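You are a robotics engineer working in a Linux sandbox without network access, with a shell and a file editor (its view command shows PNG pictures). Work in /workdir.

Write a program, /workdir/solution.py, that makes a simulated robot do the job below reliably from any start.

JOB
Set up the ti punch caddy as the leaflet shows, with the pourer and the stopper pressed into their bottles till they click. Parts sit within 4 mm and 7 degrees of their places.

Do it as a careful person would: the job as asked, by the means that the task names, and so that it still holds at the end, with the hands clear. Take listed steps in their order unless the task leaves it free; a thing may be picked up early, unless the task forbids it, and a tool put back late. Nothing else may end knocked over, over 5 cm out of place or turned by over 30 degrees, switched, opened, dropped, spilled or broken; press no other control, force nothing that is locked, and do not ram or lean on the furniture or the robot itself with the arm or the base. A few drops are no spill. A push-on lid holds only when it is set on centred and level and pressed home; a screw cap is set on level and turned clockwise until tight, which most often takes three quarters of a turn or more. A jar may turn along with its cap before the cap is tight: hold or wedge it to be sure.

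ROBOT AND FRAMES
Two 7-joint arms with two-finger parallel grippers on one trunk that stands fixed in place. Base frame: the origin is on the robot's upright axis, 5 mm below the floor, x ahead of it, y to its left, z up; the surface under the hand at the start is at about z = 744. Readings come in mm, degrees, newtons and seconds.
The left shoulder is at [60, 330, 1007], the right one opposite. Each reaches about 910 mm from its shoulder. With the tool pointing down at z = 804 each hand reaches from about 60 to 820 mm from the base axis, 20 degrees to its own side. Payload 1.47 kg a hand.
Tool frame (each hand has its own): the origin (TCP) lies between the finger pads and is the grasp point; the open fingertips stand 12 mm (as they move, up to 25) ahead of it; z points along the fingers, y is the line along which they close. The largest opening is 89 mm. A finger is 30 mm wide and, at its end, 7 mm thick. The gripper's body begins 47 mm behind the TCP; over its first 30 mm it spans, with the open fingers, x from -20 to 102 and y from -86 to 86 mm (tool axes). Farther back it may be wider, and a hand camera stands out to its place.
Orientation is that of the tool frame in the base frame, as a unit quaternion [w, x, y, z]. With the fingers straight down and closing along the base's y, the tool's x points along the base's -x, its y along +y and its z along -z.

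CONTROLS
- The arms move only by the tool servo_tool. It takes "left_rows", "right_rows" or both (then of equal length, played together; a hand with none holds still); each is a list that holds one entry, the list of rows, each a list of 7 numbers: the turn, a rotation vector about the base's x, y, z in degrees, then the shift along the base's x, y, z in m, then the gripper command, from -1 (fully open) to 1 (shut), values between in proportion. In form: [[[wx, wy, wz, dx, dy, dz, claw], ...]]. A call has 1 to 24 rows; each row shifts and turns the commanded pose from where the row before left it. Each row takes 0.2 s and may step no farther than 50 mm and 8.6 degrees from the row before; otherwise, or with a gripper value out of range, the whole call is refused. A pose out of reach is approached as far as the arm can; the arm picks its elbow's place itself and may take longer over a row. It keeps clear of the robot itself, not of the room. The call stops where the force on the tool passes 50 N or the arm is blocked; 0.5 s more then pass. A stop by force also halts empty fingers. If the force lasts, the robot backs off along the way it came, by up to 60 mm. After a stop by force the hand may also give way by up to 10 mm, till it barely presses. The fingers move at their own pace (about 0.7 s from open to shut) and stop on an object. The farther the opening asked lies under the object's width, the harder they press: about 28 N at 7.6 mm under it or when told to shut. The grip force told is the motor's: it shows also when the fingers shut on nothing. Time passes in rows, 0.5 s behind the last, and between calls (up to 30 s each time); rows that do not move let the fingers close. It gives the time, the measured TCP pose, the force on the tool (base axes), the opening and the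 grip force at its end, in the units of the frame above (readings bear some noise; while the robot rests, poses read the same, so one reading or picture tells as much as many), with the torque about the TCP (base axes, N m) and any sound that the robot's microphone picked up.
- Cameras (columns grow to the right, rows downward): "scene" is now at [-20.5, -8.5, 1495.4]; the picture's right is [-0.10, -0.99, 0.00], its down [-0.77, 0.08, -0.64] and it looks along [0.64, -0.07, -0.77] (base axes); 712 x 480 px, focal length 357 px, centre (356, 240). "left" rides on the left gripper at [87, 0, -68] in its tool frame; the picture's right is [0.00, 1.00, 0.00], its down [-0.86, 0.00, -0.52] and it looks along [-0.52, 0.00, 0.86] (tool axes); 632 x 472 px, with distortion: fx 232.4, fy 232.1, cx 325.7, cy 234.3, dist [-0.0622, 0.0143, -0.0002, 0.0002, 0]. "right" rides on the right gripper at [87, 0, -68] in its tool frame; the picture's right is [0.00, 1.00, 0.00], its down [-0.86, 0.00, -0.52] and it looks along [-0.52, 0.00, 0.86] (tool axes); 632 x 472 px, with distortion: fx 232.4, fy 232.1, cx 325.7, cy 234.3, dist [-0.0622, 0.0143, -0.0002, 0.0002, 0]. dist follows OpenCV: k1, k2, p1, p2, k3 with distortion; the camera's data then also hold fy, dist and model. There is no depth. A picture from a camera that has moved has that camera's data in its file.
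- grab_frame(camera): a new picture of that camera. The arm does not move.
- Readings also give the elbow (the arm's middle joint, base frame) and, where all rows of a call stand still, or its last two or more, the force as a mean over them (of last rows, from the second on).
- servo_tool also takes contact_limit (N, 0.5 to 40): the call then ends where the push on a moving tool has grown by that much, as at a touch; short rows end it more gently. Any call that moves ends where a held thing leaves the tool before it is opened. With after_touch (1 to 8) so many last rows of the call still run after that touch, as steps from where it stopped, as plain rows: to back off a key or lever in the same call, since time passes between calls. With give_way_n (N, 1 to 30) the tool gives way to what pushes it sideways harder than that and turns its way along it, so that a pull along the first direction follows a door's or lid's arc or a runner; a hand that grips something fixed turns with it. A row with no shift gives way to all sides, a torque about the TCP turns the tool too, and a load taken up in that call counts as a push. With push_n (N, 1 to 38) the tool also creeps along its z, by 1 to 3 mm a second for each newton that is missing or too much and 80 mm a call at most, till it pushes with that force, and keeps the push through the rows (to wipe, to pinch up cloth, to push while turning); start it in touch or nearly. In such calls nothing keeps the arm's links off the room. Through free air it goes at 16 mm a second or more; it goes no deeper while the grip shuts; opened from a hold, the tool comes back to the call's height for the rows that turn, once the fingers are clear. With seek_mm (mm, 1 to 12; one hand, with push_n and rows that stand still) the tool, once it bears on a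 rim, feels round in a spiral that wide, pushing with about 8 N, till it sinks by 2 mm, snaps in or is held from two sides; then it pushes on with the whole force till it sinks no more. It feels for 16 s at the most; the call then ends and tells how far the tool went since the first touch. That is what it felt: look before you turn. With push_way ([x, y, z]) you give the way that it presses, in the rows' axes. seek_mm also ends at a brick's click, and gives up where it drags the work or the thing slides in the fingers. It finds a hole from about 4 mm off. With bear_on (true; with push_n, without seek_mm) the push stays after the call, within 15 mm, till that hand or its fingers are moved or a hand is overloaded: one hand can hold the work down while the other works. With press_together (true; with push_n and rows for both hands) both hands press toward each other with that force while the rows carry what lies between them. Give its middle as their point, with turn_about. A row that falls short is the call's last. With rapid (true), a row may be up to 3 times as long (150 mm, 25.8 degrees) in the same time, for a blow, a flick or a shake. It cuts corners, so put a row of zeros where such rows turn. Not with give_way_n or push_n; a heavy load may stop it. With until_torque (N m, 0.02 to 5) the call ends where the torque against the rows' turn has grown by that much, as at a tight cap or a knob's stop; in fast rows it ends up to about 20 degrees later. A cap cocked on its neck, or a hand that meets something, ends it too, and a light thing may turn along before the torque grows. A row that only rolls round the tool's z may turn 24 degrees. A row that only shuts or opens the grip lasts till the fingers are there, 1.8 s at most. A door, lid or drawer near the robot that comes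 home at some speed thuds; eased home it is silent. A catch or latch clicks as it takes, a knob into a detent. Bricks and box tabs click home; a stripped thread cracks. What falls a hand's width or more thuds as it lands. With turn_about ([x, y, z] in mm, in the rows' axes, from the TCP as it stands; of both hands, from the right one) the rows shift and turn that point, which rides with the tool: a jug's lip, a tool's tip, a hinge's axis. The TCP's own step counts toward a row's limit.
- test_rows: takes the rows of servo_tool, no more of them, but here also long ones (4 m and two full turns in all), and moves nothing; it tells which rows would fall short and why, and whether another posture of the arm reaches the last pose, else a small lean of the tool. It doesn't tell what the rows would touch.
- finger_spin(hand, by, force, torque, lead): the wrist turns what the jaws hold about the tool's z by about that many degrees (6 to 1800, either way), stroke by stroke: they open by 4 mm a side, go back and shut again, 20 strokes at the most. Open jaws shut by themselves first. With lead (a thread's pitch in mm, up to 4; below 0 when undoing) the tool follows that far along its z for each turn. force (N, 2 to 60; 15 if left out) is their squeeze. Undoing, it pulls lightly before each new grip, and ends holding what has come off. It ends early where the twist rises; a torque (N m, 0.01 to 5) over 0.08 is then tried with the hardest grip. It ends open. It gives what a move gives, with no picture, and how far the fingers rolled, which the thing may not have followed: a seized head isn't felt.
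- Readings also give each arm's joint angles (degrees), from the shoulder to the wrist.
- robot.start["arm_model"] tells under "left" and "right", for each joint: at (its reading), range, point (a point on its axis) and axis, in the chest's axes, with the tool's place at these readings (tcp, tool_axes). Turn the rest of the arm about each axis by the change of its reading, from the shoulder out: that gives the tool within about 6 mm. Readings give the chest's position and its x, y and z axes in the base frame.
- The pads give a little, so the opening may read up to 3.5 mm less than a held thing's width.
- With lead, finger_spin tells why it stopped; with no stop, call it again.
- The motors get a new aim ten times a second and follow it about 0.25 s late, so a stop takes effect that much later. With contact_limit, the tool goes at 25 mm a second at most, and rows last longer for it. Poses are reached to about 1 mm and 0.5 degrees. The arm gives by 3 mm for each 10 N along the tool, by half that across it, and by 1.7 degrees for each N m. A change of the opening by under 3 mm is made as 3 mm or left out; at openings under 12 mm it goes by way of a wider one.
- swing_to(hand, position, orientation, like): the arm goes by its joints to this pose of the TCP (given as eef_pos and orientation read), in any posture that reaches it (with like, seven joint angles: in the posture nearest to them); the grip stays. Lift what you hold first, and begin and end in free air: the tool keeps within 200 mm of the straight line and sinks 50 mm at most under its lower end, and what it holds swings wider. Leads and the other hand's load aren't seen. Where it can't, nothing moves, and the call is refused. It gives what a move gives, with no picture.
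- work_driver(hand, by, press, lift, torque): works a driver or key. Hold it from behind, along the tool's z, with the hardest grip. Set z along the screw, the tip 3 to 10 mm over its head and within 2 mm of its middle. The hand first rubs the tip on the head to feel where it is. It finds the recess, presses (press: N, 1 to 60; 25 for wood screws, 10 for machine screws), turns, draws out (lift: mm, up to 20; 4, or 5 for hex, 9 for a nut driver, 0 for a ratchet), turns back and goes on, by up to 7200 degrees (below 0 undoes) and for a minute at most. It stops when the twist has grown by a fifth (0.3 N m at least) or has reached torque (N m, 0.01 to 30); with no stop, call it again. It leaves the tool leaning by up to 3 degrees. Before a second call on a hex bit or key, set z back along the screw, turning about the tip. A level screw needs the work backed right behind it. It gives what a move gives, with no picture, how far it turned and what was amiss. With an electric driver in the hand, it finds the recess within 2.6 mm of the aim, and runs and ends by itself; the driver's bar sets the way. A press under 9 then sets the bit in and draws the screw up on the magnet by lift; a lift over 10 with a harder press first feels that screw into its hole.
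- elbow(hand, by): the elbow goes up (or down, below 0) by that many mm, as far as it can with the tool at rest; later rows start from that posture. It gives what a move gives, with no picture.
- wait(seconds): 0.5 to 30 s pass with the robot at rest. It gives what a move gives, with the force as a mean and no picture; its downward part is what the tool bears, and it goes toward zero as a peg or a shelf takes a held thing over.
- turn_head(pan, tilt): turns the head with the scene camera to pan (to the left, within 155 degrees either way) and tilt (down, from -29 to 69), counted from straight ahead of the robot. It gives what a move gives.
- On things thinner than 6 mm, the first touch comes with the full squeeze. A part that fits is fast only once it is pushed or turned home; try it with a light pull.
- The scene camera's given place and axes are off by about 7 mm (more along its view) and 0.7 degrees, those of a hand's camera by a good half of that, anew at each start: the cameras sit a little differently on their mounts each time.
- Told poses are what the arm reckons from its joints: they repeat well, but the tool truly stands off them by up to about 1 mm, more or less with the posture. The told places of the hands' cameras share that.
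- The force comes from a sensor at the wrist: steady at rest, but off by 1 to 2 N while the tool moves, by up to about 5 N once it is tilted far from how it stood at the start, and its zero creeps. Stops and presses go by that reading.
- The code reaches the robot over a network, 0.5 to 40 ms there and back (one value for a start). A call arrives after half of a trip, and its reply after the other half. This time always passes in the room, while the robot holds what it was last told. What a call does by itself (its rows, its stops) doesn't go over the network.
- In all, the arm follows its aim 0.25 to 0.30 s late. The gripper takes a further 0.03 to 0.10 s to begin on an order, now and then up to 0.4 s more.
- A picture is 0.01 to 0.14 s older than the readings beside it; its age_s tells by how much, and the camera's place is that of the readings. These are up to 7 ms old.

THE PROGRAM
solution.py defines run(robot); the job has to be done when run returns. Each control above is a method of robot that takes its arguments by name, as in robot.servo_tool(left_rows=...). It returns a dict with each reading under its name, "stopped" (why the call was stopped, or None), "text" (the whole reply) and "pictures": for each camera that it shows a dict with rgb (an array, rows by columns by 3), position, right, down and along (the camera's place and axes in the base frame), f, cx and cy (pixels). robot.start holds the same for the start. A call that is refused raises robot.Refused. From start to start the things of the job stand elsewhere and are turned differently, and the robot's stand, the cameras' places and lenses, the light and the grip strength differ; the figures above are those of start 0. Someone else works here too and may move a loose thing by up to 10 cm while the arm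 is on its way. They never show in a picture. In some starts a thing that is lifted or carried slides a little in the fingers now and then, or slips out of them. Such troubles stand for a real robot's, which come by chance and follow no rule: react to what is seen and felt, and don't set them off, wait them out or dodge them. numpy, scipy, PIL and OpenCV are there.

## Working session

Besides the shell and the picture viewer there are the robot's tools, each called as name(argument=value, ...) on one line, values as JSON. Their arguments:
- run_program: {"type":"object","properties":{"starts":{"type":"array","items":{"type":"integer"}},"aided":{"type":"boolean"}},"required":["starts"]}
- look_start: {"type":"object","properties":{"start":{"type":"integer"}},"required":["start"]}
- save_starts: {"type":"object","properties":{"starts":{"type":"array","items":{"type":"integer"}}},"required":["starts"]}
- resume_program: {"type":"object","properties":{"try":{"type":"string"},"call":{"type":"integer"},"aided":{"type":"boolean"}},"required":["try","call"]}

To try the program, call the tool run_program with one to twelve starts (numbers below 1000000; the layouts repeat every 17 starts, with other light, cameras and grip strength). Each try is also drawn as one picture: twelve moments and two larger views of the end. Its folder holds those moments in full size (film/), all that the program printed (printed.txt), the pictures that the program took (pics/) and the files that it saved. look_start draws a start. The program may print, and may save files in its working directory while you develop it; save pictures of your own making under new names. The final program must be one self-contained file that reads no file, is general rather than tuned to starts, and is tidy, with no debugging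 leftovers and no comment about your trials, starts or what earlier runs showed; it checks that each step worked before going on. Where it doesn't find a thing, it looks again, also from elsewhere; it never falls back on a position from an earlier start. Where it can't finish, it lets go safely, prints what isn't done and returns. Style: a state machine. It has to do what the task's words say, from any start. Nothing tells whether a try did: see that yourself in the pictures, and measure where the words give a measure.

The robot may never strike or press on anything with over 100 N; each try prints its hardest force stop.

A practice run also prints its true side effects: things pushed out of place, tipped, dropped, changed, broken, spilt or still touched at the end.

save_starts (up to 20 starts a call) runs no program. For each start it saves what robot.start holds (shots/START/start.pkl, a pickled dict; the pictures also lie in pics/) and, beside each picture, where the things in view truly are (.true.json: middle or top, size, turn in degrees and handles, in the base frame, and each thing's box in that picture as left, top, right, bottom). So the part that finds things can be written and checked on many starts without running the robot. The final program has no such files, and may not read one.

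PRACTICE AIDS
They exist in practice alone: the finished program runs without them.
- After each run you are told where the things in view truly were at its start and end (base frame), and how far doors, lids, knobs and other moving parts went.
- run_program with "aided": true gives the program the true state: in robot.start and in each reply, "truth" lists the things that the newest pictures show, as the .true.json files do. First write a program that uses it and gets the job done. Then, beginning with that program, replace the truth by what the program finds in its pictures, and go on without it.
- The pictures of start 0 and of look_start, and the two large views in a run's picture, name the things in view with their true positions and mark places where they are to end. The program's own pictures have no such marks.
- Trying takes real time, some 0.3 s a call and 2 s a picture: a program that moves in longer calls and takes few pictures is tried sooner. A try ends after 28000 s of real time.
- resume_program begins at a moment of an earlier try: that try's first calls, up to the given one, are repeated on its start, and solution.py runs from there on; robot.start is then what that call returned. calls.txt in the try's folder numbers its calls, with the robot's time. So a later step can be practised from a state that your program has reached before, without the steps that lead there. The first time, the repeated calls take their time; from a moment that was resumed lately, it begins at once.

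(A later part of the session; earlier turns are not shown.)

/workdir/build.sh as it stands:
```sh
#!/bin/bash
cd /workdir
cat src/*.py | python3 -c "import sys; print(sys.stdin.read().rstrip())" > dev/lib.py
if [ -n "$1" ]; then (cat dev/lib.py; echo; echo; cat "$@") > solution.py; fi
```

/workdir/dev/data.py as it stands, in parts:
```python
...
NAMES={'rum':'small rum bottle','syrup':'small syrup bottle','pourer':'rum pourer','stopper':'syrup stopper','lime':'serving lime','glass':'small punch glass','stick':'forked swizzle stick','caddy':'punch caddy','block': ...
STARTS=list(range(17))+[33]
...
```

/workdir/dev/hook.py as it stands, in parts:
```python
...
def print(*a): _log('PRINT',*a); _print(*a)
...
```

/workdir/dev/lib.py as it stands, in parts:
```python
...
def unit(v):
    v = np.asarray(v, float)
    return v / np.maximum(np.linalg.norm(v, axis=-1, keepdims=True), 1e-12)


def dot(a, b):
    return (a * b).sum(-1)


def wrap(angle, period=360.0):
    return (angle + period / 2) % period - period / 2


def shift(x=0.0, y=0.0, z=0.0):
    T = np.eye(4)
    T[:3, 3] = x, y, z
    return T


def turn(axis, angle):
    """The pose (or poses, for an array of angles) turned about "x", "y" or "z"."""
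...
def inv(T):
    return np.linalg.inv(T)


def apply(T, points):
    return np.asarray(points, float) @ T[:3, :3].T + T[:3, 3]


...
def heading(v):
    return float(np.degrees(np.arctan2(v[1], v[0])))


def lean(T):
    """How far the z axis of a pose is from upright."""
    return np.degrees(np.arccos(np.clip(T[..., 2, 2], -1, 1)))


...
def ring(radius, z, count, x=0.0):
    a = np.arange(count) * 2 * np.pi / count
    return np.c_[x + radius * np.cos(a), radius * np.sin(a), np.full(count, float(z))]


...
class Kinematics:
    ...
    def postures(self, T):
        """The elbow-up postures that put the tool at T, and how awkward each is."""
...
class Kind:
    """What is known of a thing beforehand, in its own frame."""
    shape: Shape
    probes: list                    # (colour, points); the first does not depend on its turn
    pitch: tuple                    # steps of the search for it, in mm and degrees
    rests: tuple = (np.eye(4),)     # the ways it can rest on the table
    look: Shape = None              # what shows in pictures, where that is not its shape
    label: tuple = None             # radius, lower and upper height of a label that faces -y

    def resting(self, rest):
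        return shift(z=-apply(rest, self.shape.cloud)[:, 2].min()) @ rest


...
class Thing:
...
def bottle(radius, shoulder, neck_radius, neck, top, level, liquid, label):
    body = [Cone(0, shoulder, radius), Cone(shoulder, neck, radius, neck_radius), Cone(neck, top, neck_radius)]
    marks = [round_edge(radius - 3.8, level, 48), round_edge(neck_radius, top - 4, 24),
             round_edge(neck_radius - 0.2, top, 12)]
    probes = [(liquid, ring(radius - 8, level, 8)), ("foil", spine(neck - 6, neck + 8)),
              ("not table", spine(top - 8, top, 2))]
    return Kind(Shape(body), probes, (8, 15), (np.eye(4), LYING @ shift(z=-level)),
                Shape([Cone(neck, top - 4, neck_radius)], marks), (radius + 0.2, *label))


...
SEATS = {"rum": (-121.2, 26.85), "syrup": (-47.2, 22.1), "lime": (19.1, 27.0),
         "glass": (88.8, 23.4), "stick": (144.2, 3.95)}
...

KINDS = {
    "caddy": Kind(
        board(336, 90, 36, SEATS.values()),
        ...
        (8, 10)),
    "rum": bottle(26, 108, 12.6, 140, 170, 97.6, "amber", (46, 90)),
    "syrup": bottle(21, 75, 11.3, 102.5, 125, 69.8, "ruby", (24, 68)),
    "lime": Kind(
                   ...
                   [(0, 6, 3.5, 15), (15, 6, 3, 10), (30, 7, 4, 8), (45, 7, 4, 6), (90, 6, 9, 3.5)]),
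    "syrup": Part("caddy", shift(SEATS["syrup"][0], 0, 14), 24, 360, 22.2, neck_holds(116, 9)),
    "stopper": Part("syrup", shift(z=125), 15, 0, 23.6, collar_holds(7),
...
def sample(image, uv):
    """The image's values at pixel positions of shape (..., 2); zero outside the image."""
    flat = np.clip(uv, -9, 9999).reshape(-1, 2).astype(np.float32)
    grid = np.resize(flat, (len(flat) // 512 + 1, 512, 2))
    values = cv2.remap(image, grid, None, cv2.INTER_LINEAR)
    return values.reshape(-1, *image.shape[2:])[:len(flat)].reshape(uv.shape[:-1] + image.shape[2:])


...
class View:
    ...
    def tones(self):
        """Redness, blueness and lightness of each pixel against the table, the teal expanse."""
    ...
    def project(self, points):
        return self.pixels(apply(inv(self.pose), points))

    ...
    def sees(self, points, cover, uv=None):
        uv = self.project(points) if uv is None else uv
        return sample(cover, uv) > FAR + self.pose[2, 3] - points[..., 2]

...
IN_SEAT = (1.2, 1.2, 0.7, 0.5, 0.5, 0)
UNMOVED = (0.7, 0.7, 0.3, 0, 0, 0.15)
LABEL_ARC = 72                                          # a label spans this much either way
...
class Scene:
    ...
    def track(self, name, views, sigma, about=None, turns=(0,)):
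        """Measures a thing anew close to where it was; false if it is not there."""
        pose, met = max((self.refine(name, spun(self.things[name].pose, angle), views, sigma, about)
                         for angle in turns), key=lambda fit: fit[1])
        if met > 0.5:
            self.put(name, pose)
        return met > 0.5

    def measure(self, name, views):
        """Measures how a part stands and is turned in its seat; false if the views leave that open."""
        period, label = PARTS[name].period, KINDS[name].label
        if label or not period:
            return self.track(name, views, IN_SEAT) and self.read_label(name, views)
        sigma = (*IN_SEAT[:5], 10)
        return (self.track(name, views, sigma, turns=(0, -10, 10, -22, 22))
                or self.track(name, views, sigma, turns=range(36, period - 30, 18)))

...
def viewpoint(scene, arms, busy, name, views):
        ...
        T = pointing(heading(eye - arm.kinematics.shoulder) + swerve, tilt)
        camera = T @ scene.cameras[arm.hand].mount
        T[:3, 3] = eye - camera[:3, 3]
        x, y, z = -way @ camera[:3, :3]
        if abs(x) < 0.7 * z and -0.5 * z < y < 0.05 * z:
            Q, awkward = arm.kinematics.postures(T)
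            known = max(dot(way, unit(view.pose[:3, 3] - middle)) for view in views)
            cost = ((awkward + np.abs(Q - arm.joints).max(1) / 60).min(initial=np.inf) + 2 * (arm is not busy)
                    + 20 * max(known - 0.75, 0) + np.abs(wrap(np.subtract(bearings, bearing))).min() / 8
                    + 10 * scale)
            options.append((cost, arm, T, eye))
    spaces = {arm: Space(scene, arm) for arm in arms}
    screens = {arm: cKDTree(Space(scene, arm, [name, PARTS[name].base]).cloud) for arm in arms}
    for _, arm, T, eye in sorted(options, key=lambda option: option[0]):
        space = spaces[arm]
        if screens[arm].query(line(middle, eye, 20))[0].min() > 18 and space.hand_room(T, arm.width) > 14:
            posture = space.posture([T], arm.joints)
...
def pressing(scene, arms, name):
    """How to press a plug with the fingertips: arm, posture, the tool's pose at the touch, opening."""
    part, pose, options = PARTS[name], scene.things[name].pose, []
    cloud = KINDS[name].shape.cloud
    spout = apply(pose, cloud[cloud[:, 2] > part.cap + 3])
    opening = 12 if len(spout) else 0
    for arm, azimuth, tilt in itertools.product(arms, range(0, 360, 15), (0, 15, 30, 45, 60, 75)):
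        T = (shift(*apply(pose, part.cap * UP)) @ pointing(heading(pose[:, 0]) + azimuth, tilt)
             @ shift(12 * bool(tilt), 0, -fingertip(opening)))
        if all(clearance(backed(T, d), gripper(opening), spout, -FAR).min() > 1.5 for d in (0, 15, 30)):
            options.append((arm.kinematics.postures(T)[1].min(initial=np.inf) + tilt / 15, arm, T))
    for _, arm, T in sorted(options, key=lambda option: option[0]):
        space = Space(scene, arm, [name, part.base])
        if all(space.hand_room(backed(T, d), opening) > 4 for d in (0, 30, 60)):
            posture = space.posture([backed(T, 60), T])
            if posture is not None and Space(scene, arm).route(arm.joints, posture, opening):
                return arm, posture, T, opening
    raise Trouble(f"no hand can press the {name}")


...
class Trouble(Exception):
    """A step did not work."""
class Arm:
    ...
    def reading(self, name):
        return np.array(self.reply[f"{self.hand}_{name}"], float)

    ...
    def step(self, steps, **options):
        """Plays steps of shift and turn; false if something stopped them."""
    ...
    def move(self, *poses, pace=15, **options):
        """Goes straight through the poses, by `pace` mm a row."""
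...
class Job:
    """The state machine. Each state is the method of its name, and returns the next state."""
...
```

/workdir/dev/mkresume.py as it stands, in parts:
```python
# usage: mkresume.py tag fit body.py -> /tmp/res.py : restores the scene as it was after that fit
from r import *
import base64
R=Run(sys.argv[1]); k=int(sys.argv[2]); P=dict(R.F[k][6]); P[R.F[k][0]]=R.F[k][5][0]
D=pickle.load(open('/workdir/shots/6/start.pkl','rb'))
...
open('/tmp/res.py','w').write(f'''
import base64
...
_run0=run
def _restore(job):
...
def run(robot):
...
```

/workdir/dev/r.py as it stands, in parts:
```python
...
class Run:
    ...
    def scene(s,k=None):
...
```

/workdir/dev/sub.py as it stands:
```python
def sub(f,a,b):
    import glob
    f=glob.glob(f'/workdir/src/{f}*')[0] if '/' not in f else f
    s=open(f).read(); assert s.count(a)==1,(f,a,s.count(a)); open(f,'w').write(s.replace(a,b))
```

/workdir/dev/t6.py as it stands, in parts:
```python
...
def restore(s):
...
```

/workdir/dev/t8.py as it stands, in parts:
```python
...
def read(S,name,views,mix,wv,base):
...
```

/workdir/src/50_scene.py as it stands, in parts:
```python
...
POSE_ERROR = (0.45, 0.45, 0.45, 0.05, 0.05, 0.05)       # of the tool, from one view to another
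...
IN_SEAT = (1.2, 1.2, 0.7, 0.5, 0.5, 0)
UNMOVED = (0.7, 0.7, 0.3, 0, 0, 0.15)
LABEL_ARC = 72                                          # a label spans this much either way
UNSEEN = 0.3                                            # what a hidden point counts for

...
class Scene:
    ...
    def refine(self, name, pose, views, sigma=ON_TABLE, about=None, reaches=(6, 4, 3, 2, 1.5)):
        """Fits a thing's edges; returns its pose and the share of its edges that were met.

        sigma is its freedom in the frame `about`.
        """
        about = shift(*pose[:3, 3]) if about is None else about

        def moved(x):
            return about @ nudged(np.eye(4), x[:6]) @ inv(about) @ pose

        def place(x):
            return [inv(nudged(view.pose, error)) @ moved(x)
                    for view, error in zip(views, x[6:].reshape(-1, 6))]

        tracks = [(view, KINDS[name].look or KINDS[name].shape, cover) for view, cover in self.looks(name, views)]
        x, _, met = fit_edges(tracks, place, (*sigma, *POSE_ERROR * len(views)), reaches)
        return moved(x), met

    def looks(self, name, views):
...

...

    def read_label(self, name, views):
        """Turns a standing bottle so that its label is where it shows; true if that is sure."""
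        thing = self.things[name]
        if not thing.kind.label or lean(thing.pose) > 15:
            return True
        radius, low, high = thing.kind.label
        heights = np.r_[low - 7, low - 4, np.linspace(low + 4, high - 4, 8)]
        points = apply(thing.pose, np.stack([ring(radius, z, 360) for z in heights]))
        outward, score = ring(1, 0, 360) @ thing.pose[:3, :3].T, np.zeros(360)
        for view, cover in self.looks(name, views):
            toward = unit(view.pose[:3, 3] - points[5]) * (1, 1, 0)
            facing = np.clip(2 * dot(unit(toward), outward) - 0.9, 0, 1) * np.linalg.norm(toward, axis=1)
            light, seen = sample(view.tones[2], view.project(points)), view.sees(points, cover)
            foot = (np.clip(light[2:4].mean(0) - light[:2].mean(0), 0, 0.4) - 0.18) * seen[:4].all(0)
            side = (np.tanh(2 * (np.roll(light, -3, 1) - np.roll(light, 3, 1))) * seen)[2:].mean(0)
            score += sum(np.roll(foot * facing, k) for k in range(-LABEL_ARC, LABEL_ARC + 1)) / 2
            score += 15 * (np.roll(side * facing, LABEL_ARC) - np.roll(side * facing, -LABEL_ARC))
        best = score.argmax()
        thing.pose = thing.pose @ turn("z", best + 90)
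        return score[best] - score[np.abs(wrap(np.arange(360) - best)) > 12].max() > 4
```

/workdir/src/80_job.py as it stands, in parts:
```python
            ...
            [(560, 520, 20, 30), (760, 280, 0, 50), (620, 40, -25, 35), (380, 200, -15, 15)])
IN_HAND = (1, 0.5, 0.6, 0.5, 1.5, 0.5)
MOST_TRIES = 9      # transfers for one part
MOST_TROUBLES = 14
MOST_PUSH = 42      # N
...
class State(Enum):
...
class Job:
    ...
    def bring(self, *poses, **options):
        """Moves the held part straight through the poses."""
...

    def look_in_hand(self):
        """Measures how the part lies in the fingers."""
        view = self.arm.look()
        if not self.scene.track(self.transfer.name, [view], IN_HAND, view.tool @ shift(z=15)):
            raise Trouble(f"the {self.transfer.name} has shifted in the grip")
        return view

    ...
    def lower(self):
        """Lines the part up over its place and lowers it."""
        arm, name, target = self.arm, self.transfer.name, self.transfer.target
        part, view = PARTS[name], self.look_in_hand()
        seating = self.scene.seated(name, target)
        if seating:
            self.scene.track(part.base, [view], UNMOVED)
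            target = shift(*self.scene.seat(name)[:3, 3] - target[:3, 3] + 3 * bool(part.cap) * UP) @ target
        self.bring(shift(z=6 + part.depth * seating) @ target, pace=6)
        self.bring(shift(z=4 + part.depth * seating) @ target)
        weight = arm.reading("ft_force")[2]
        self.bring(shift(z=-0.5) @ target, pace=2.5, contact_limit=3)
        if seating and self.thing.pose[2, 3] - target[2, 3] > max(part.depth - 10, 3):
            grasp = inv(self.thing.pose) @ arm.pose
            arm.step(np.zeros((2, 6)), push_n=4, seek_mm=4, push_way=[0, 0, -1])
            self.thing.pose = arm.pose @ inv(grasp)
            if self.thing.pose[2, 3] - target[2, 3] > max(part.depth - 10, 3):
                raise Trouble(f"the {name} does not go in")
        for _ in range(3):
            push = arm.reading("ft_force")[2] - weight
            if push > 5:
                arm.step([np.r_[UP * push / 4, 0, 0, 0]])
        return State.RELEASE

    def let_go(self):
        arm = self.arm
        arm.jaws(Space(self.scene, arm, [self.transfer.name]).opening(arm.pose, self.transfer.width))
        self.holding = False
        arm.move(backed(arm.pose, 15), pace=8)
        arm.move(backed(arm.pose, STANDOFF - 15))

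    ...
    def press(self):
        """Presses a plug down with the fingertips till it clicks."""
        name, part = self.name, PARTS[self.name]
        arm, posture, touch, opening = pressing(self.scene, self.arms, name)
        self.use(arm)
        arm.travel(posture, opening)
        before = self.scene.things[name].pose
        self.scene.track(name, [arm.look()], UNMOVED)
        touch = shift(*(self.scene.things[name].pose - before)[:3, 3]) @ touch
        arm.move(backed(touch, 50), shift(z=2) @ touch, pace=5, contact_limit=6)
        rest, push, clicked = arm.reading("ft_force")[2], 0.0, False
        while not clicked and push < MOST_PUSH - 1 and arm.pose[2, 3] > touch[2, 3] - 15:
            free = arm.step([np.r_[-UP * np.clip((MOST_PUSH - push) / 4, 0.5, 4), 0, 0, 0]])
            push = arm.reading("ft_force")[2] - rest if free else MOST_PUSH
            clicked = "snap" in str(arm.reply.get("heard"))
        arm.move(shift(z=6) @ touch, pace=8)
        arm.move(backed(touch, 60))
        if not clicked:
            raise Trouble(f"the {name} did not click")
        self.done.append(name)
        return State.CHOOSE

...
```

```bash
cd /workdir/dev && python3 - <<'E'
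from sub import sub
sub('50',"(*sigma, *POSE_ERROR * len(views))","np.r_[sigma, np.tile(POSE_ERROR, len(views)) * (len(views) > 1)]")
s=open('../src/50_scene.py').read()
a=s.index('    def read_label')
s=s[:a]+'''    def read_label(self, name, views):
        """Turns a standing bottle so that its label is where it shows; true if that is sure."""
        thing, score = self.things[name], np.zeros(360)
        if not thing.kind.label or lean(thing.pose) > 15:
            return True
        radius, cues = thing.kind.label
        for view, cover in self.looks(name, views):
            pose, _ = self.refine(name, thing.pose, [view], IN_SEAT, reaches=(3, 2, 1.5))
            toward = unit(apply(inv(pose), view.pose[:3, 3]) - ring(radius, 50, 360)) * (1, 1, 0)
            facing = np.clip(2 * dot(unit(toward), ring(1, 0, 360)) - 0.9, 0, 1) * np.linalg.norm(toward, axis=1)
            for arc, tone, rows, level, spread in cues:
                points = apply(pose, np.stack([ring(radius, z, 360) for z in rows]))
                signal = np.array(list(rows.values())) @ sample(view.tones[tone], view.project(points))
                vote = np.clip((signal - level) / spread, -1, 1) * facing * view.sees(points, cover).all(0)
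                score += sum(np.roll(vote, k) for k in range(-arc, arc + 1))
        best = score.argmax()
        thing.pose = thing.pose @ turn("z", (best + 90) * score.any())
        return score[best] - score[np.abs(wrap(np.arange(360) - best)) > 9].max() > 3


'''
s=s.replace("LABEL_ARC = 72                                          # a label spans this much either way\n","")
open('../src/50_scene.py','w').write(s)
sub('35','(radius + 0.2, *label))','(radius + 0.2, label))')
sub('35','"amber", (46, 90))','"amber", RUM_LABEL)')
sub('35','"ruby", (24, 68))','"ruby", SYRUP_LABEL)')
sub('35','# radius, lower and upper height of a label that faces -y','# the radius and the cues of a label that faces -y')
sub('35','''
KINDS = {''','''
# Cues of a label: within `arc` degrees of its middle, the weighted sum of a tone over some heights
# exceeds a level by about `spread`. Each is (arc, tone, weights by height, level, spread).
RUM_LABEL = [(70, 2, {49: 1, 52: 1, 39: -1, 43: -1}, 0.55, 0.45), (70, 2, {86.5: 1, 92: -1}, 0.25, 0.22)]
SYRUP_LABEL = [(70, 1, {30: -1, 40: -1, 46: -1, 62: -1}, 0.35, 0.5),
               (54, 2, {46: 1.5, 61: 1.5, 52: -1, 54: -1, 56: -1}, 0.22, 0.25)]

KINDS = {''')
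sub('60','+ 20 * max(known - 0.75, 0) +','+ 200 * max(known - 0.75, 0) ** 2 +')
E
cd .. && ./build.sh && cd dev && cat > l3.py <<'E'
from r import *
from t6 import restore
def a(s):
    S,V,T=restore(s); out=[]
    for n in('rum','syrup'):
        if n in T: ok=S.read_label(n,V); out.append(f"{n[0]}{wrap(heading(S.things[n].pose[:,0])-T[n]['yaw']):.0f}{'' if ok else '?'}")
    return ' '.join(out)
def b(tag):
    R=Run(tag); out=[]
    for k,(n,p,vi,a,kw,res,_) in enumerate(R.F):
        if n in('rum','syrup') and len(vi)>1:
            S=R.scene(k); S.things[n]=Thing(KINDS[n],res[0])
            tr=[R.V[i][4][NAMES[n]]['yaw'] for i in vi if NAMES[n] in R.V[i][4]]
            ok=S.read_label(n,[R.view(i) for i in vi]); out.append(f"{len(vi)}{n[0]}{wrap(heading(S.things[n].pose[:,0])-tr[-1]):.0f}{'' if ok else '?'}")
    return ' '.join(out)
from multiprocessing import Pool
p=Pool(2); print(p.map(a,STARTS)); print(*p.map(b,[d.split('/')[-1] for d in glob.glob('../runs/01[57]_*')]),sep='\n')
E
OMP_NUM_THREADS=1 python3 l3.py; cd ..; ./L 5 'PLAN pourer' 200 | grep -v -e swing -e label | cut -c1-190 | sed -n '1,24p;46,95p'
```

```text
['r-0 s3', 'r2 s3', 'r1 s-1', 'r-27? s0', 'r-2 s-0', 'r2 s1', 'r-0 s1', 'r-1 s10', 'r0 s5?', 'r1 s1', 'r1 s-2', 'r2? s-3', 'r0 s-3', 'r-1 s1', 'r-2 s1?', 'r-18? s-50?', 'r-0 s1', 'r1 s1']
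8r-1 8s1 2r-1 3r-1 4r0 5r-1
8r1 8s1 2r-0? 3r-0 4r-0 5r-0 2r-0 2s0 3s0 4s0 5s0
8r-2 8s-0 2r2 2r-1? 3r1 4r-0 2r-0? 3r1 4r1 5r1
8r-1 8s1 2r-1? 3r0 4r0 5r0
8r0 8s1 2r-0
8r1 8s1 2r0 2r1 3r1 4r1 2s57? 3s2? 4s57? 5s39?
[81 110s] PLAN pourer
[81 110s] plan pourer right cost 4.5 w 25.6 10/0 > 42/90 [ 570.7 -264.2 758.1] [752.3 168.2 929.1]
[81 110s] REACH pourer
[84 116s] servo r [0. 0. 0.] p [419.8 -379.9 1110.0] f [0.5 0.3 -0.1] w 40.7 
[87 120s] fit 20 pourer [18] d [-1.1 0.1 -0. -0. 0. 1.9] met 0.55 ev 0.73 E [-1. 1.8 -0.8] yaw 2 tilt 90/90
[87 120s] GRASP pourer
[88 122s] servo r [ -0.6 1.1 -19.8] p [583.3 -260.5 808.8] f [-0.4 -0.2 -0.4] w 40.7 
[89 124s] servo r [ -0. 0. -35.] c4 p [582.7 -260.4 774.2] f [-0.1 -0.3 -0.2] w 40.7 
[90 126s] servo r [0. 0. 0.] p [582.6 -260.5 774.3] f [-0.4 -0.2 0.2] w 25.9 
[90 126s] CARRY pourer
[91 127s] servo r [ 0.2 0.9 49.8] p [583.1 -260.6 823.7] f [-0.7 0.2 -0.5] w 25.9 
[93 128s] fit 21 pourer [19] d [ 0.7 0.8 0.3 0. -0. -1.2] met 0.70 ev 0.55 E [ 0.2 0.1 -0.1] yaw 1 tilt 90/90
[96 135s] REFUSED it found no way there; nothing moved [ 41.6 62.1 -18.5 68.9 -10.1 -41.5 22. ] [ 740.6 158. 1013.7]
[97 137s] servo r [-0. 0.7 40.4] p [740.3 158.7 1013.3] f [0.1 0.5 -0.2] w 25.6 
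[100 141s] LOWER pourer
[102 142s] fit 22 pourer [20] d [-0.2 -0.3 -0.1 -0.4 -0.4 -0.2] met 0.87 ev 0.28 E [0.1 0.9 1.3] yaw 6 tilt 1/1
[102 142s] fit 23 rum [20] d [ 0. 0.9 0.2 -0. -0. -0. ] met 0.94 ev 0.12 E [ 0.3 1.4 -0.7] yaw 2 tilt 0/0
[103 143s] servo r [ 0.4 0.1 -4.5] p [740.6 158.4 969.0] f [0.0 0.5 -0.4] w 25.6 
[104 144s] servo r [-0. 0. -2.] p [740.9 158.5 966.8] f [-0.3 0.6 -0.3] w 25.6 
[105 147s] servo r [ 0. 0. -22.5] c3 p [740.7 159.0 946.0] f [0.4 1.0 1.7] w 25.6 
[105 147s] RELEASE pourer
[106 148s] servo r [0. 0. 0.] p [740.8 158.2 944.5] f [0.0 0.4 -0.3] w 41.0 
[107 149s] servo r [-11.4 -10.9 0.2] p [729.2 146.6 944.9] f [0.1 0.6 0.0] w 41.0 
[108 150s] servo r [-30.1 -28.4 0.6] p [699.3 118.3 945.5] f [-0.1 0.5 0.1] w 41.0 
[135 186s] INSPECT pourer
[147 199s] fit 30 pourer [25 26 27] d [-0.4 -1.3 0.5 0.4 -0.1 1.6] met 0.82 ev 0.41 E [-0.1 -0.2 -1.5] yaw 1 tilt 1/0
[147 199s] fit 31 pourer [25 26 27] d [-0.4 -1.3 0.5 0.4 -0.1 11.6] met 0.82 ev 0.41 E [-0.1 -0.2 -1.5] yaw 1 tilt 1/0
[147 199s] fit 32 pourer [25 26 27] d [-0.4 -1.3 0.5 0.4 -0. -8.4] met 0.83 ev 0.41 E [-0.1 -0.2 -1.5] yaw 1 tilt 1/0
[147 199s] fit 33 pourer [25 26 27] d [-0.5 -1.3 1.2 0.5 -0.3 -2.6] met 0.67 ev 0.33 E [ 0.2 -0.4 -0.8] yaw -25 tilt 1/0
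[147 199s] fit 34 pourer [25 26 27] d [ -0.4 -1.3 0.5 0.4 0. -20.3] met 0.81 ev 0.41 E [-0.1 -0.2 -1.5] yaw 1 tilt 1/0
[147 199s] PRESS pourer
[151 208s] servo r [0. 0. 0.] p [419.9 -380.1 1109.8] f [0.6 0.4 -0.4] w 12.2 
[155 212s] fit 35 pourer [28] d [-0.1 1.4 0.2 0. 0. -0. ] met 0.86 ev 0.18 E [-0.1 1.2 -1.3] yaw 1 tilt 1/0
[156 216s] servo r [ 27.6 44.9 -27.4] c6 p [743.0 155.8 972.0] f [-1.2 -0.7 2.2] w 12.2 
[157 216s] servo r [ 0. 0. -4.] p [743.9 155.9 971.5] f [-1.6 -0.7 5.2] w 12.2 
[158 217s] servo r [ 0. 0. -4.] p [743.8 155.5 971.2] f [-2.4 -0.7 8.2] w 13.0 
[159 218s] servo r [ 0. 0. -4.] p [744.2 155.7 971.1] f [-2.3 -0.9 11.6] w 13.0 
[160 219s] servo r [ 0. 0. -4.] p [744.3 156.2 971.2] f [-2.5 -1.6 14.7] w 13.0 
[161 219s] servo r [ 0. 0. -4.] p [744.7 156.9 971.0] f [-2.5 -1.5 17.4] w 13.0 
[162 220s] servo r [ 0. 0. -4.] p [744.8 156.9 970.9] f [-3.1 -1.5 20.6] w 13.0 
[163 221s] servo r [ 0. 0. -4.] p [745.0 156.9 970.7] f [-4.0 -1.5 23.5] w 13.0 
[164 222s] servo r [ 0. 0. -4.] p [745.3 157.0 970.6] f [-5.0 -1.5 26.6] w 13.3 
[165 223s] servo r [ 0. 0. -4.] p [745.8 157.3 970.4] f [-1.5 -0.2 2.2] w 12.2 the arm was blocked (hand on something outside) heard=snap
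[166 224s] servo r [-2.3 -0.9 3.3] p [743.3 156.2 974.0] f [-0.9 0.2 -0.3] w 12.2 
[167 226s] servo r [-28.5 -43.5 24. ] p [715.6 112.9 997.7] f [-0.2 0.1 -0.3] w 12.2 
[167 226s] CHOOSE pourer
[167 226s] PLAN syrup
[167 226s] plan syrup right cost 0.7 w 22.2 -60/30 > 52/30 [ 715.5 -191.2 745.5] [746.7 93.9 759.6]
[167 226s] REACH syrup
[168 228s] servo r [0. 0. 0.] p [715.0 112.8 997.0] f [-0.6 0.0 -0.1] w 38.5 
[172 234s] fit 36 syrup [29] d [ 0.2 -1.1 0. 0. -0. -0. ] met 0.95 ev 0.12 E [ 0.7 0.7 -0. ] yaw -0 tilt 0/0
[172 234s] fit 37 syrup [29] d [ 0.2 -1.1 0.1 0. -0. -0. ] met 0.95 ev 0.12 E [0.7 0.7 0.1] yaw -0 tilt 0/0
[172 234s] GRASP syrup
[173 236s] servo r [ 4.9 -9.4 -17.1] p [704.8 -173.1 908.8] f [0.7 0.4 0.1] w 38.5 
[174 238s] servo r [ 8.7 -15.2 -30.3] c4 p [714.2 -188.5 878.8] f [0.6 0.4 -0.1] w 38.5 
[175 239s] servo r [0. 0. 0.] p [714.1 -188.6 878.5] f [0.5 0.4 0.0] w 22.0 
[175 239s] CARRY syrup
[176 240s] servo r [ 0.4 0.3 13.8] p [714.1 -188.9 892.5] f [0.4 0.5 -2.1] w 22.0 
[178 241s] fit 38 syrup [30] d [-0. -0.6 -0.5 -0.4 0.1 -0. ] met 0.92 ev 0.05 E [-0.3 0.4 -0.5] yaw -0 tilt 0/0
[181 246s] LOWER syrup
[183 247s] fit 39 syrup [31] d [-0.8 -1.7 -0.3 -0.8 0.5 0. ] met 0.88 ev 0.07 E [-1.2 0.3 -0.8] yaw -1 tilt 1/0
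[183 247s] fit 40 caddy [31] d [-0.5 1.4 0. -0. 0. -0.1] met 0.78 ev 0.45 E [ 0.4 2.3 -0.4] yaw 0 tilt 0/0
[184 248s] servo r [ 0.2 0.8 -6.6] p [744.5 91.4 924.3] f [-0.6 0.0 -2.5] w 22.0 
[185 249s] servo r [ 0. 0. -2.] p [744.7 91.8 921.6] f [-0.9 -0.1 -2.4] w 22.0 
[186 251s] servo r [ 0. -0. -28.5] c3 p [745.0 92.0 915.7] f [-0.5 -0.1 -1.9] w 22.0 TOUCH
[187 270s] servo r [0. 0. 0.] {'seek_mm': 4} p [743.7 91.9 897.3] f [0.4 -1.5 2.3] w 21.6 the right tool went since the first touch=[-0.6 0.1 0.1]
[187 270s] RELEASE syrup
[188 272s] servo r [0. 0. 0.] p [743.5 92.2 897.2] f [-0.6 -0.1 0.3] w 38.2 
[189 273s] servo r [-6.3 -5.9 -5.6] p [737.3 87.7 890.3] f [-0.4 -0.2 0.2] w 38.2 
[190 274s] servo r [-14.2 -15. 14.4] p [722.8 72.1 905.2] f [-0.3 -0.5 -0.4] w 38.2 
[190 274s] INSPECT syrup
[196 279s] fit 41 syrup [32 33] d [-0.8 -0.9 0.2 0.1 -0.1 0. ] met 0.61 ev 0.47 E [-0.6 0.3 -3.7] yaw -11 tilt 0/0
[200 284s] fit 42 syrup [32 33 34] d [-0.1 0.3 -0. 0. 0. 0. ] met 0.58 ev 0.63 E [-0.7 0.6 -3.7] yaw -62 tilt 0/0
[203 286s] fit 43 syrup [33 34 35] d [-0.4 0.2 0.1 0. 0.1 0. ] met 0.57 ev 0.66 E [-1. 0.7 -3.6] yaw 25 tilt 0/0
```

```bash
cd /workdir/dev && cat > x2.py <<'E'
def _go(job):
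    _restore(job); arm=job.arms[1]; arm.opening=12; T=arm.pose
    for f in (10,20,28,34,38,38):
        arm.step(np.zeros((3,6)),push_n=f,push_way=[0,0,-1]); r=arm.reply
        print(f,r['time'],arm.pose[:3,3],arm.reading('ft_force'),arm.width,r['stopped'],r.get('heard'))
    arm.step([np.r_[0,0,-3,0,0,0]]); r=arm.reply
    print(r['time'],arm.pose[:3,3],arm.reading('ft_force'),arm.width,r['stopped'],r.get('heard'))
    for k in range(8):
        arm.step([np.r_[0,0,8,0,0,0]]); r=arm.reply
        print(r['time'],arm.pose[:3,3],arm.reading('ft_force'),arm.width,r['stopped'],r.get('heard'))
        if arm.pose[2,3]>T[2,3]+3: break
Job.run=_go
E
python3 mkresume.py 017_start5 35 x2.py && cd .. && ./build.sh dev/hook.py /tmp/res.py
```

```text
(no output)
```

resume_program(try="017_start5", call=156, aided=true)

```text
start 5: the program ran to its end; ended at 227 s after 9 calls; force stops 0; side effects: punch pourer is still touched; picture: runs/018_start5/film.png
truly, at the start (base frame, mm): punch caddy middle [742.0, 46.0, 765.0], turned -95.0 degrees; small rum bottle middle [848.0, 77.0, 831.0], turned 34.0 degrees; small syrup bottle middle [715.0, -193.0, 808.0], turned 154.0 degrees; serving lime middle [557.0, 80.0, 758.0], turned 144.0 degrees; small punch glass middle [746.0, 319.0, 781.0], turned 96.0 degrees; forked swizzle stick middle [557.0, -125.0, 754.0], turned 158.0 degrees; rum pourer middle [592.0, -262.0, 758.0], turned 100.0 degrees; syrup stopper middle [581.0, -167.0, 758.0], turned 148.0 degrees; drying block middle [632.0, 21.0, 761.0], turned -94.0 degrees
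truly, at the end (base frame, mm): punch caddy middle [742.0, 46.0, 765.0], turned -95.0 degrees; small rum bottle middle [753.0, 167.0, 845.0], turned -97.0 degrees; small syrup bottle middle [715.0, -193.0, 808.0], turned 154.0 degrees; serving lime middle [557.0, 80.0, 758.0], turned 144.0 degrees; small punch glass middle [746.0, 319.0, 781.0], turned 96.0 degrees; forked swizzle stick middle [557.0, -125.0, 754.0], turned 158.0 degrees; rum pourer middle [756.0, 166.0, 952.0], turned -92.0 degrees; syrup stopper middle [581.0, -167.0, 758.0], turned 148.0 degrees; drying block middle [632.0, 21.0, 761.0], turned -94.0 degrees; leaflet middle [1024.0, 19.0, 878.0], turned -100.0 degrees
10 217.3 [743.8 156.  971.4] [-2.4 -0.9  8.5] 13.0 None None
20 218.5 [744.3 156.2 971.1] [-2.9 -1.4 16.3] 13.0 None None
28 219.6 [745.4 156.6 970.7] [-4.2 -1.4 24.1] 13.3 None None
34 221.3 [745.8 157.1 970.2] [-1.6 -0.2  2.5] 13.0 stopped in row 3 (right hand): the arm was blocked (hand on something outside); the commanded pose is now the measured one snap
38 222.5 [746.8 157.2 970. ] [-4.  -0.7 15.8] 13.3 None None
38 224.1 [748.3 158.1 969.9] [-1.2 -0.3  2. ] 13.0 stopped in row 3 (right hand): the arm was blocked (hand on something outside); the commanded pose is now the measured one None
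224.9 [748.6 158.  970. ] [-1.8 -0.2  3.8] 13.0 None None
225.8 [748.7 158.5 973.5] [-0.7  0.3 -0.8] 12.2 None None
226.6 [748.8 158.1 981.9] [-1.   0.3 -0.6] 12.2 None None
time 227 calls 9 pics 0 cpu 0
```

```bash
cd /workdir/dev && python3 - <<'E'
from sub import sub
sub('35','''shift(SEATS["syrup"][0], 0, 14), 24,''','''shift(SEATS["syrup"][0], 0, 18), 20,''')
sub('60','''.min(initial=np.inf) + tilt / 15, arm, T))''','''.min(initial=np.inf) + tilt / 15 + lever / 25, arm, T))''')
sub('60','''            options.append((arm.kinematics.postures(T)''','''            lever = np.linalg.norm((T[:3, 3] - arm.kinematics.shoulder)[:2])
            options.append((arm.kinematics.postures(T)''')
sub('80','IN_HAND = (1, 0.5, 0.6, 0.5, 1.5, 0.5)\n','PROBES = np.vstack([np.zeros(3), ring(2.2, 0, 6), ring(4.2, 0, 12)])    # where a seat is felt for\n')
sub('50','''UNMOVED = (''','''FIRM = (0.25, 1, 0.25, 0.12, 0.12, 0.12)                # in the fingers, in the tool's axes
SLID = (3, 1, 3, 1, 6, 1)
UNMOVED = (''')
sub('50','''    def measure(self''','''    def track_held(self, name, view):
        """Measures how a part lies in the fingers; false if it does not show there."""
        pose, pads = self.things[name].pose, view.tool @ shift(z=15)
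        best, merit = self.refine(name, pose, [view], FIRM, pads)
        for x, z, angle in itertools.product((0, -6, 6), (0, -6, 6), (0, -14, 14)):
            doubt = 0.12 + 0.01 * np.count_nonzero((x, z, angle))
            if merit < (0.6 if x or z or angle else 0.85):
                guess = pads @ shift(x, 0, z) @ turn("y", angle) @ inv(pads) @ pose
                fitted, met = self.refine(name, guess, [view], SLID, pads)
                if met - doubt > merit:
                    best, merit = fitted, met - doubt
        if merit > 0.4:
            self.things[name].pose = best
        return merit > 0.4

    def measure(self''')
sub('80','self.scene.track(self.transfer.name, [view], IN_HAND, view.tool @ shift(z=15))','self.scene.track_held(self.transfer.name, view)')
s=open('../src/80_job.py').read()
a,b=s.index('        self.bring(shift(z=6 + part.depth'),s.index('    def let_go')
s=s[:a]+'''        for offset in PROBES:
            self.bring(shift(*offset[:2], 4 + part.depth * seating) @ target, pace=6)
            weight = arm.reading("ft_force")[2]
            for limit in (3, 4):
                self.bring(shift(*offset[:2], -0.5) @ target, pace=2.5, contact_limit=limit)
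                if not seating or self.thing.pose[2, 3] - target[2, 3] < max(part.depth - 11, 6):
                    return State.RELEASE
            self.bring(shift(*offset[:2], 4 + part.depth) @ target, pace=6)
        raise Trouble(f"the {name} does not go in")

'''.replace('            weight = arm.reading("ft_force")[2]\n','')+s[b:]
a,b=s.index('        rest, push, clicked ='),s.index('        arm.move(shift(z=6) @ touch')
s=s[:a]+'''        rest, spot = arm.reading("ft_force"), arm.pose[:3, 3]
        force, clicked, free = np.zeros(3), False, True
        while free and not clicked and force[2] < MOST_PUSH - 1 and arm.pose[2, 3] > touch[2, 3] - 10:
            way = 0.3 * force + 0.7 * (spot - arm.pose[:3, 3])
            way[2] = -np.clip((MOST_PUSH - force[2]) / 3, 0.7, 4)
            free = arm.step([np.r_[way, 0, 0, 0]])
            force, clicked = arm.reading("ft_force") - rest, "snap" in str(arm.reply.get("heard"))
'''+s[b:]
s=s.replace('shift(z=2) @ touch, pace=5','shift(z=4) @ touch, pace=5')
open('../src/80_job.py','w').write(s)
E
cd .. && ./build.sh dev/hook.py
```

```text
(no output)
```

run_program(starts=[6,9,4,5], aided=true)

```text
start 6: the program ran to its end; ended at 382 s after 290 calls; force stops 0; side effects: none; picture: runs/019_start6/film.png
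truly, at the start (base frame, mm): punch caddy middle [637.0, 8.0, 762.0], turned -90.0 degrees; small rum bottle middle [770.0, 56.0, 828.0], turned -57.0 degrees; small syrup bottle middle [641.0, -301.0, 805.0], turned -129.0 degrees; serving lime middle [719.0, -318.0, 755.0], turned -92.0 degrees; small punch glass middle [756.0, 297.0, 778.0], turned 176.0 degrees; forked swizzle stick middle [756.0, -170.0, 751.0], turned -70.0 degrees; rum pourer middle [454.0, -74.0, 755.0], turned -123.0 degrees; syrup stopper middle [471.0, -178.0, 755.0], turned 143.0 degrees; drying block middle [543.0, 0.0, 758.0], turned -89.0 degrees
truly, at the end (base frame, mm): punch caddy middle [637.0, 8.0, 762.0], turned -90.0 degrees; small rum bottle middle [637.0, 130.0, 842.0], turned -89.0 degrees; small syrup bottle middle [638.0, 56.0, 823.0], turned -90.0 degrees; serving lime middle [637.0, -12.0, 788.0], turned -41.0 degrees; small punch glass middle [638.0, -80.0, 802.0], turned 144.0 degrees; forked swizzle stick middle [638.0, -136.0, 847.0], turned 54.0 degrees; rum pourer middle [637.0, 131.0, 948.0], turned -91.0 degrees; syrup stopper middle [638.0, 56.0, 885.0], turned -161.0 degrees
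The caddy is set up.
time 382 calls 290 pics 50 cpu 23

start 9: the program ran to its end; ended at 450 s after 363 calls; force stops 0; side effects: none; picture: runs/019_start9/film.png
truly, at the start (base frame, mm): punch caddy middle [759.0, -75.0, 762.0], turned -97.0 degrees; small rum bottle middle [533.0, 249.0, 828.0], turned -156.0 degrees; small syrup bottle middle [606.0, -160.0, 805.0], turned -64.0 degrees; serving lime middle [738.0, -334.0, 755.0], turned -150.0 degrees; small punch glass middle [732.0, 183.0, 778.0], turned -179.0 degrees; forked swizzle stick middle [495.0, 23.0, 752.0], turned 100.0 degrees; rum pourer middle [676.0, 251.0, 755.0], turned 105.0 degrees; syrup stopper middle [613.0, 232.0, 755.0], turned 78.0 degrees; drying block middle [582.0, 19.0, 758.0], turned -90.0 degrees
truly, at the end (base frame, mm): punch caddy middle [759.0, -75.0, 762.0], turned -97.0 degrees; small rum bottle middle [775.0, 46.0, 842.0], turned -101.0 degrees; small syrup bottle middle [765.0, -28.0, 823.0], turned -99.0 degrees; serving lime middle [755.0, -95.0, 788.0], turned -100.0 degrees; small punch glass middle [748.0, -163.0, 802.0], turned 153.0 degrees; forked swizzle stick middle [742.0, -223.0, 848.0], turned -24.0 degrees; rum pourer middle [775.0, 47.0, 949.0], turned -98.0 degrees; syrup stopper middle [765.0, -28.0, 886.0], turned 158.0 degrees; drying block middle [582.0, 19.0, 758.0], turned -90.0 degrees; leaflet middle [988.0, 39.0, 876.0], turned -89.0 degrees
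inspect: the stick does not show in its seat
Not done: stick.
time 450 calls 363 pics 54 cpu 27

start 4: the program ran to its end; ended at 219 s after 168 calls; force stops 0; side effects: punch pourer is still touched; picture: runs/019_start4/film.png
truly, at the start (base frame, mm): punch caddy middle [737.0, 133.0, 751.0], turned -81.0 degrees; small rum bottle middle [479.0, 209.0, 817.0], turned 113.0 degrees; small syrup bottle middle [846.0, -127.0, 795.0], turned -90.0 degrees; serving lime middle [571.0, -98.0, 745.0], turned -67.0 degrees; small punch glass middle [547.0, 367.0, 768.0], turned -75.0 degrees; forked swizzle stick middle [445.0, 57.0, 741.0], turned -93.0 degrees; rum pourer middle [632.0, 239.0, 745.0], turned -158.0 degrees; syrup stopper middle [747.0, -162.0, 744.0], turned -127.0 degrees; drying block middle [548.0, 62.0, 747.0], turned -87.0 degrees
truly, at the end (base frame, mm): punch caddy middle [737.0, 133.0, 751.0], turned -81.0 degrees; small rum bottle middle [718.0, 253.0, 831.0], turned -81.0 degrees; small syrup bottle middle [846.0, -127.0, 795.0], turned -90.0 degrees; serving lime middle [571.0, -98.0, 745.0], turned -67.0 degrees; small punch glass middle [547.0, 367.0, 768.0], turned -75.0 degrees; forked swizzle stick middle [445.0, 57.0, 741.0], turned -93.0 degrees; rum pourer middle [721.0, 250.0, 963.0], turned -140.0 degrees; syrup stopper middle [747.0, -162.0, 744.0], turned -127.0 degrees; leaflet middle [981.0, 158.0, 865.0], turned -89.0 degrees; drying block middle [548.0, 62.0, 747.0], turned -87.0 degrees
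lower: the pourer does not go in
Not done: pourer, syrup, stopper, lime, glass, stick.
time 219 calls 168 pics 20 cpu 15

start 5: the program ran to its end; ended at 425 s after 312 calls; force stops 0; side effects: none; picture: runs/019_start5/film.png
truly, at the start (base frame, mm): punch caddy middle [742.0, 46.0, 765.0], turned -95.0 degrees; small rum bottle middle [848.0, 77.0, 831.0], turned 34.0 degrees; small syrup bottle middle [715.0, -193.0, 808.0], turned 154.0 degrees; serving lime middle [557.0, 80.0, 758.0], turned 144.0 degrees; small punch glass middle [746.0, 319.0, 781.0], turned 96.0 degrees; forked swizzle stick middle [557.0, -125.0, 754.0], turned 158.0 degrees; rum pourer middle [592.0, -262.0, 758.0], turned 100.0 degrees; syrup stopper middle [581.0, -167.0, 758.0], turned 148.0 degrees; drying block middle [632.0, 21.0, 761.0], turned -94.0 degrees
truly, at the end (base frame, mm): punch caddy middle [742.0, 46.0, 765.0], turned -95.0 degrees; small rum bottle middle [752.0, 168.0, 845.0], turned -95.0 degrees; small syrup bottle middle [745.0, 95.0, 826.0], turned -95.0 degrees; serving lime middle [740.0, 27.0, 793.0], turned 163.0 degrees; small punch glass middle [734.0, -42.0, 805.0], turned 69.0 degrees; forked swizzle stick middle [731.0, -98.0, 850.0], turned 50.0 degrees; rum pourer middle [752.0, 169.0, 951.0], turned -94.0 degrees; syrup stopper middle [745.0, 95.0, 888.0], turned -158.0 degrees
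The caddy is set up.
time 424 calls 312 pics 51 cpu 24
```

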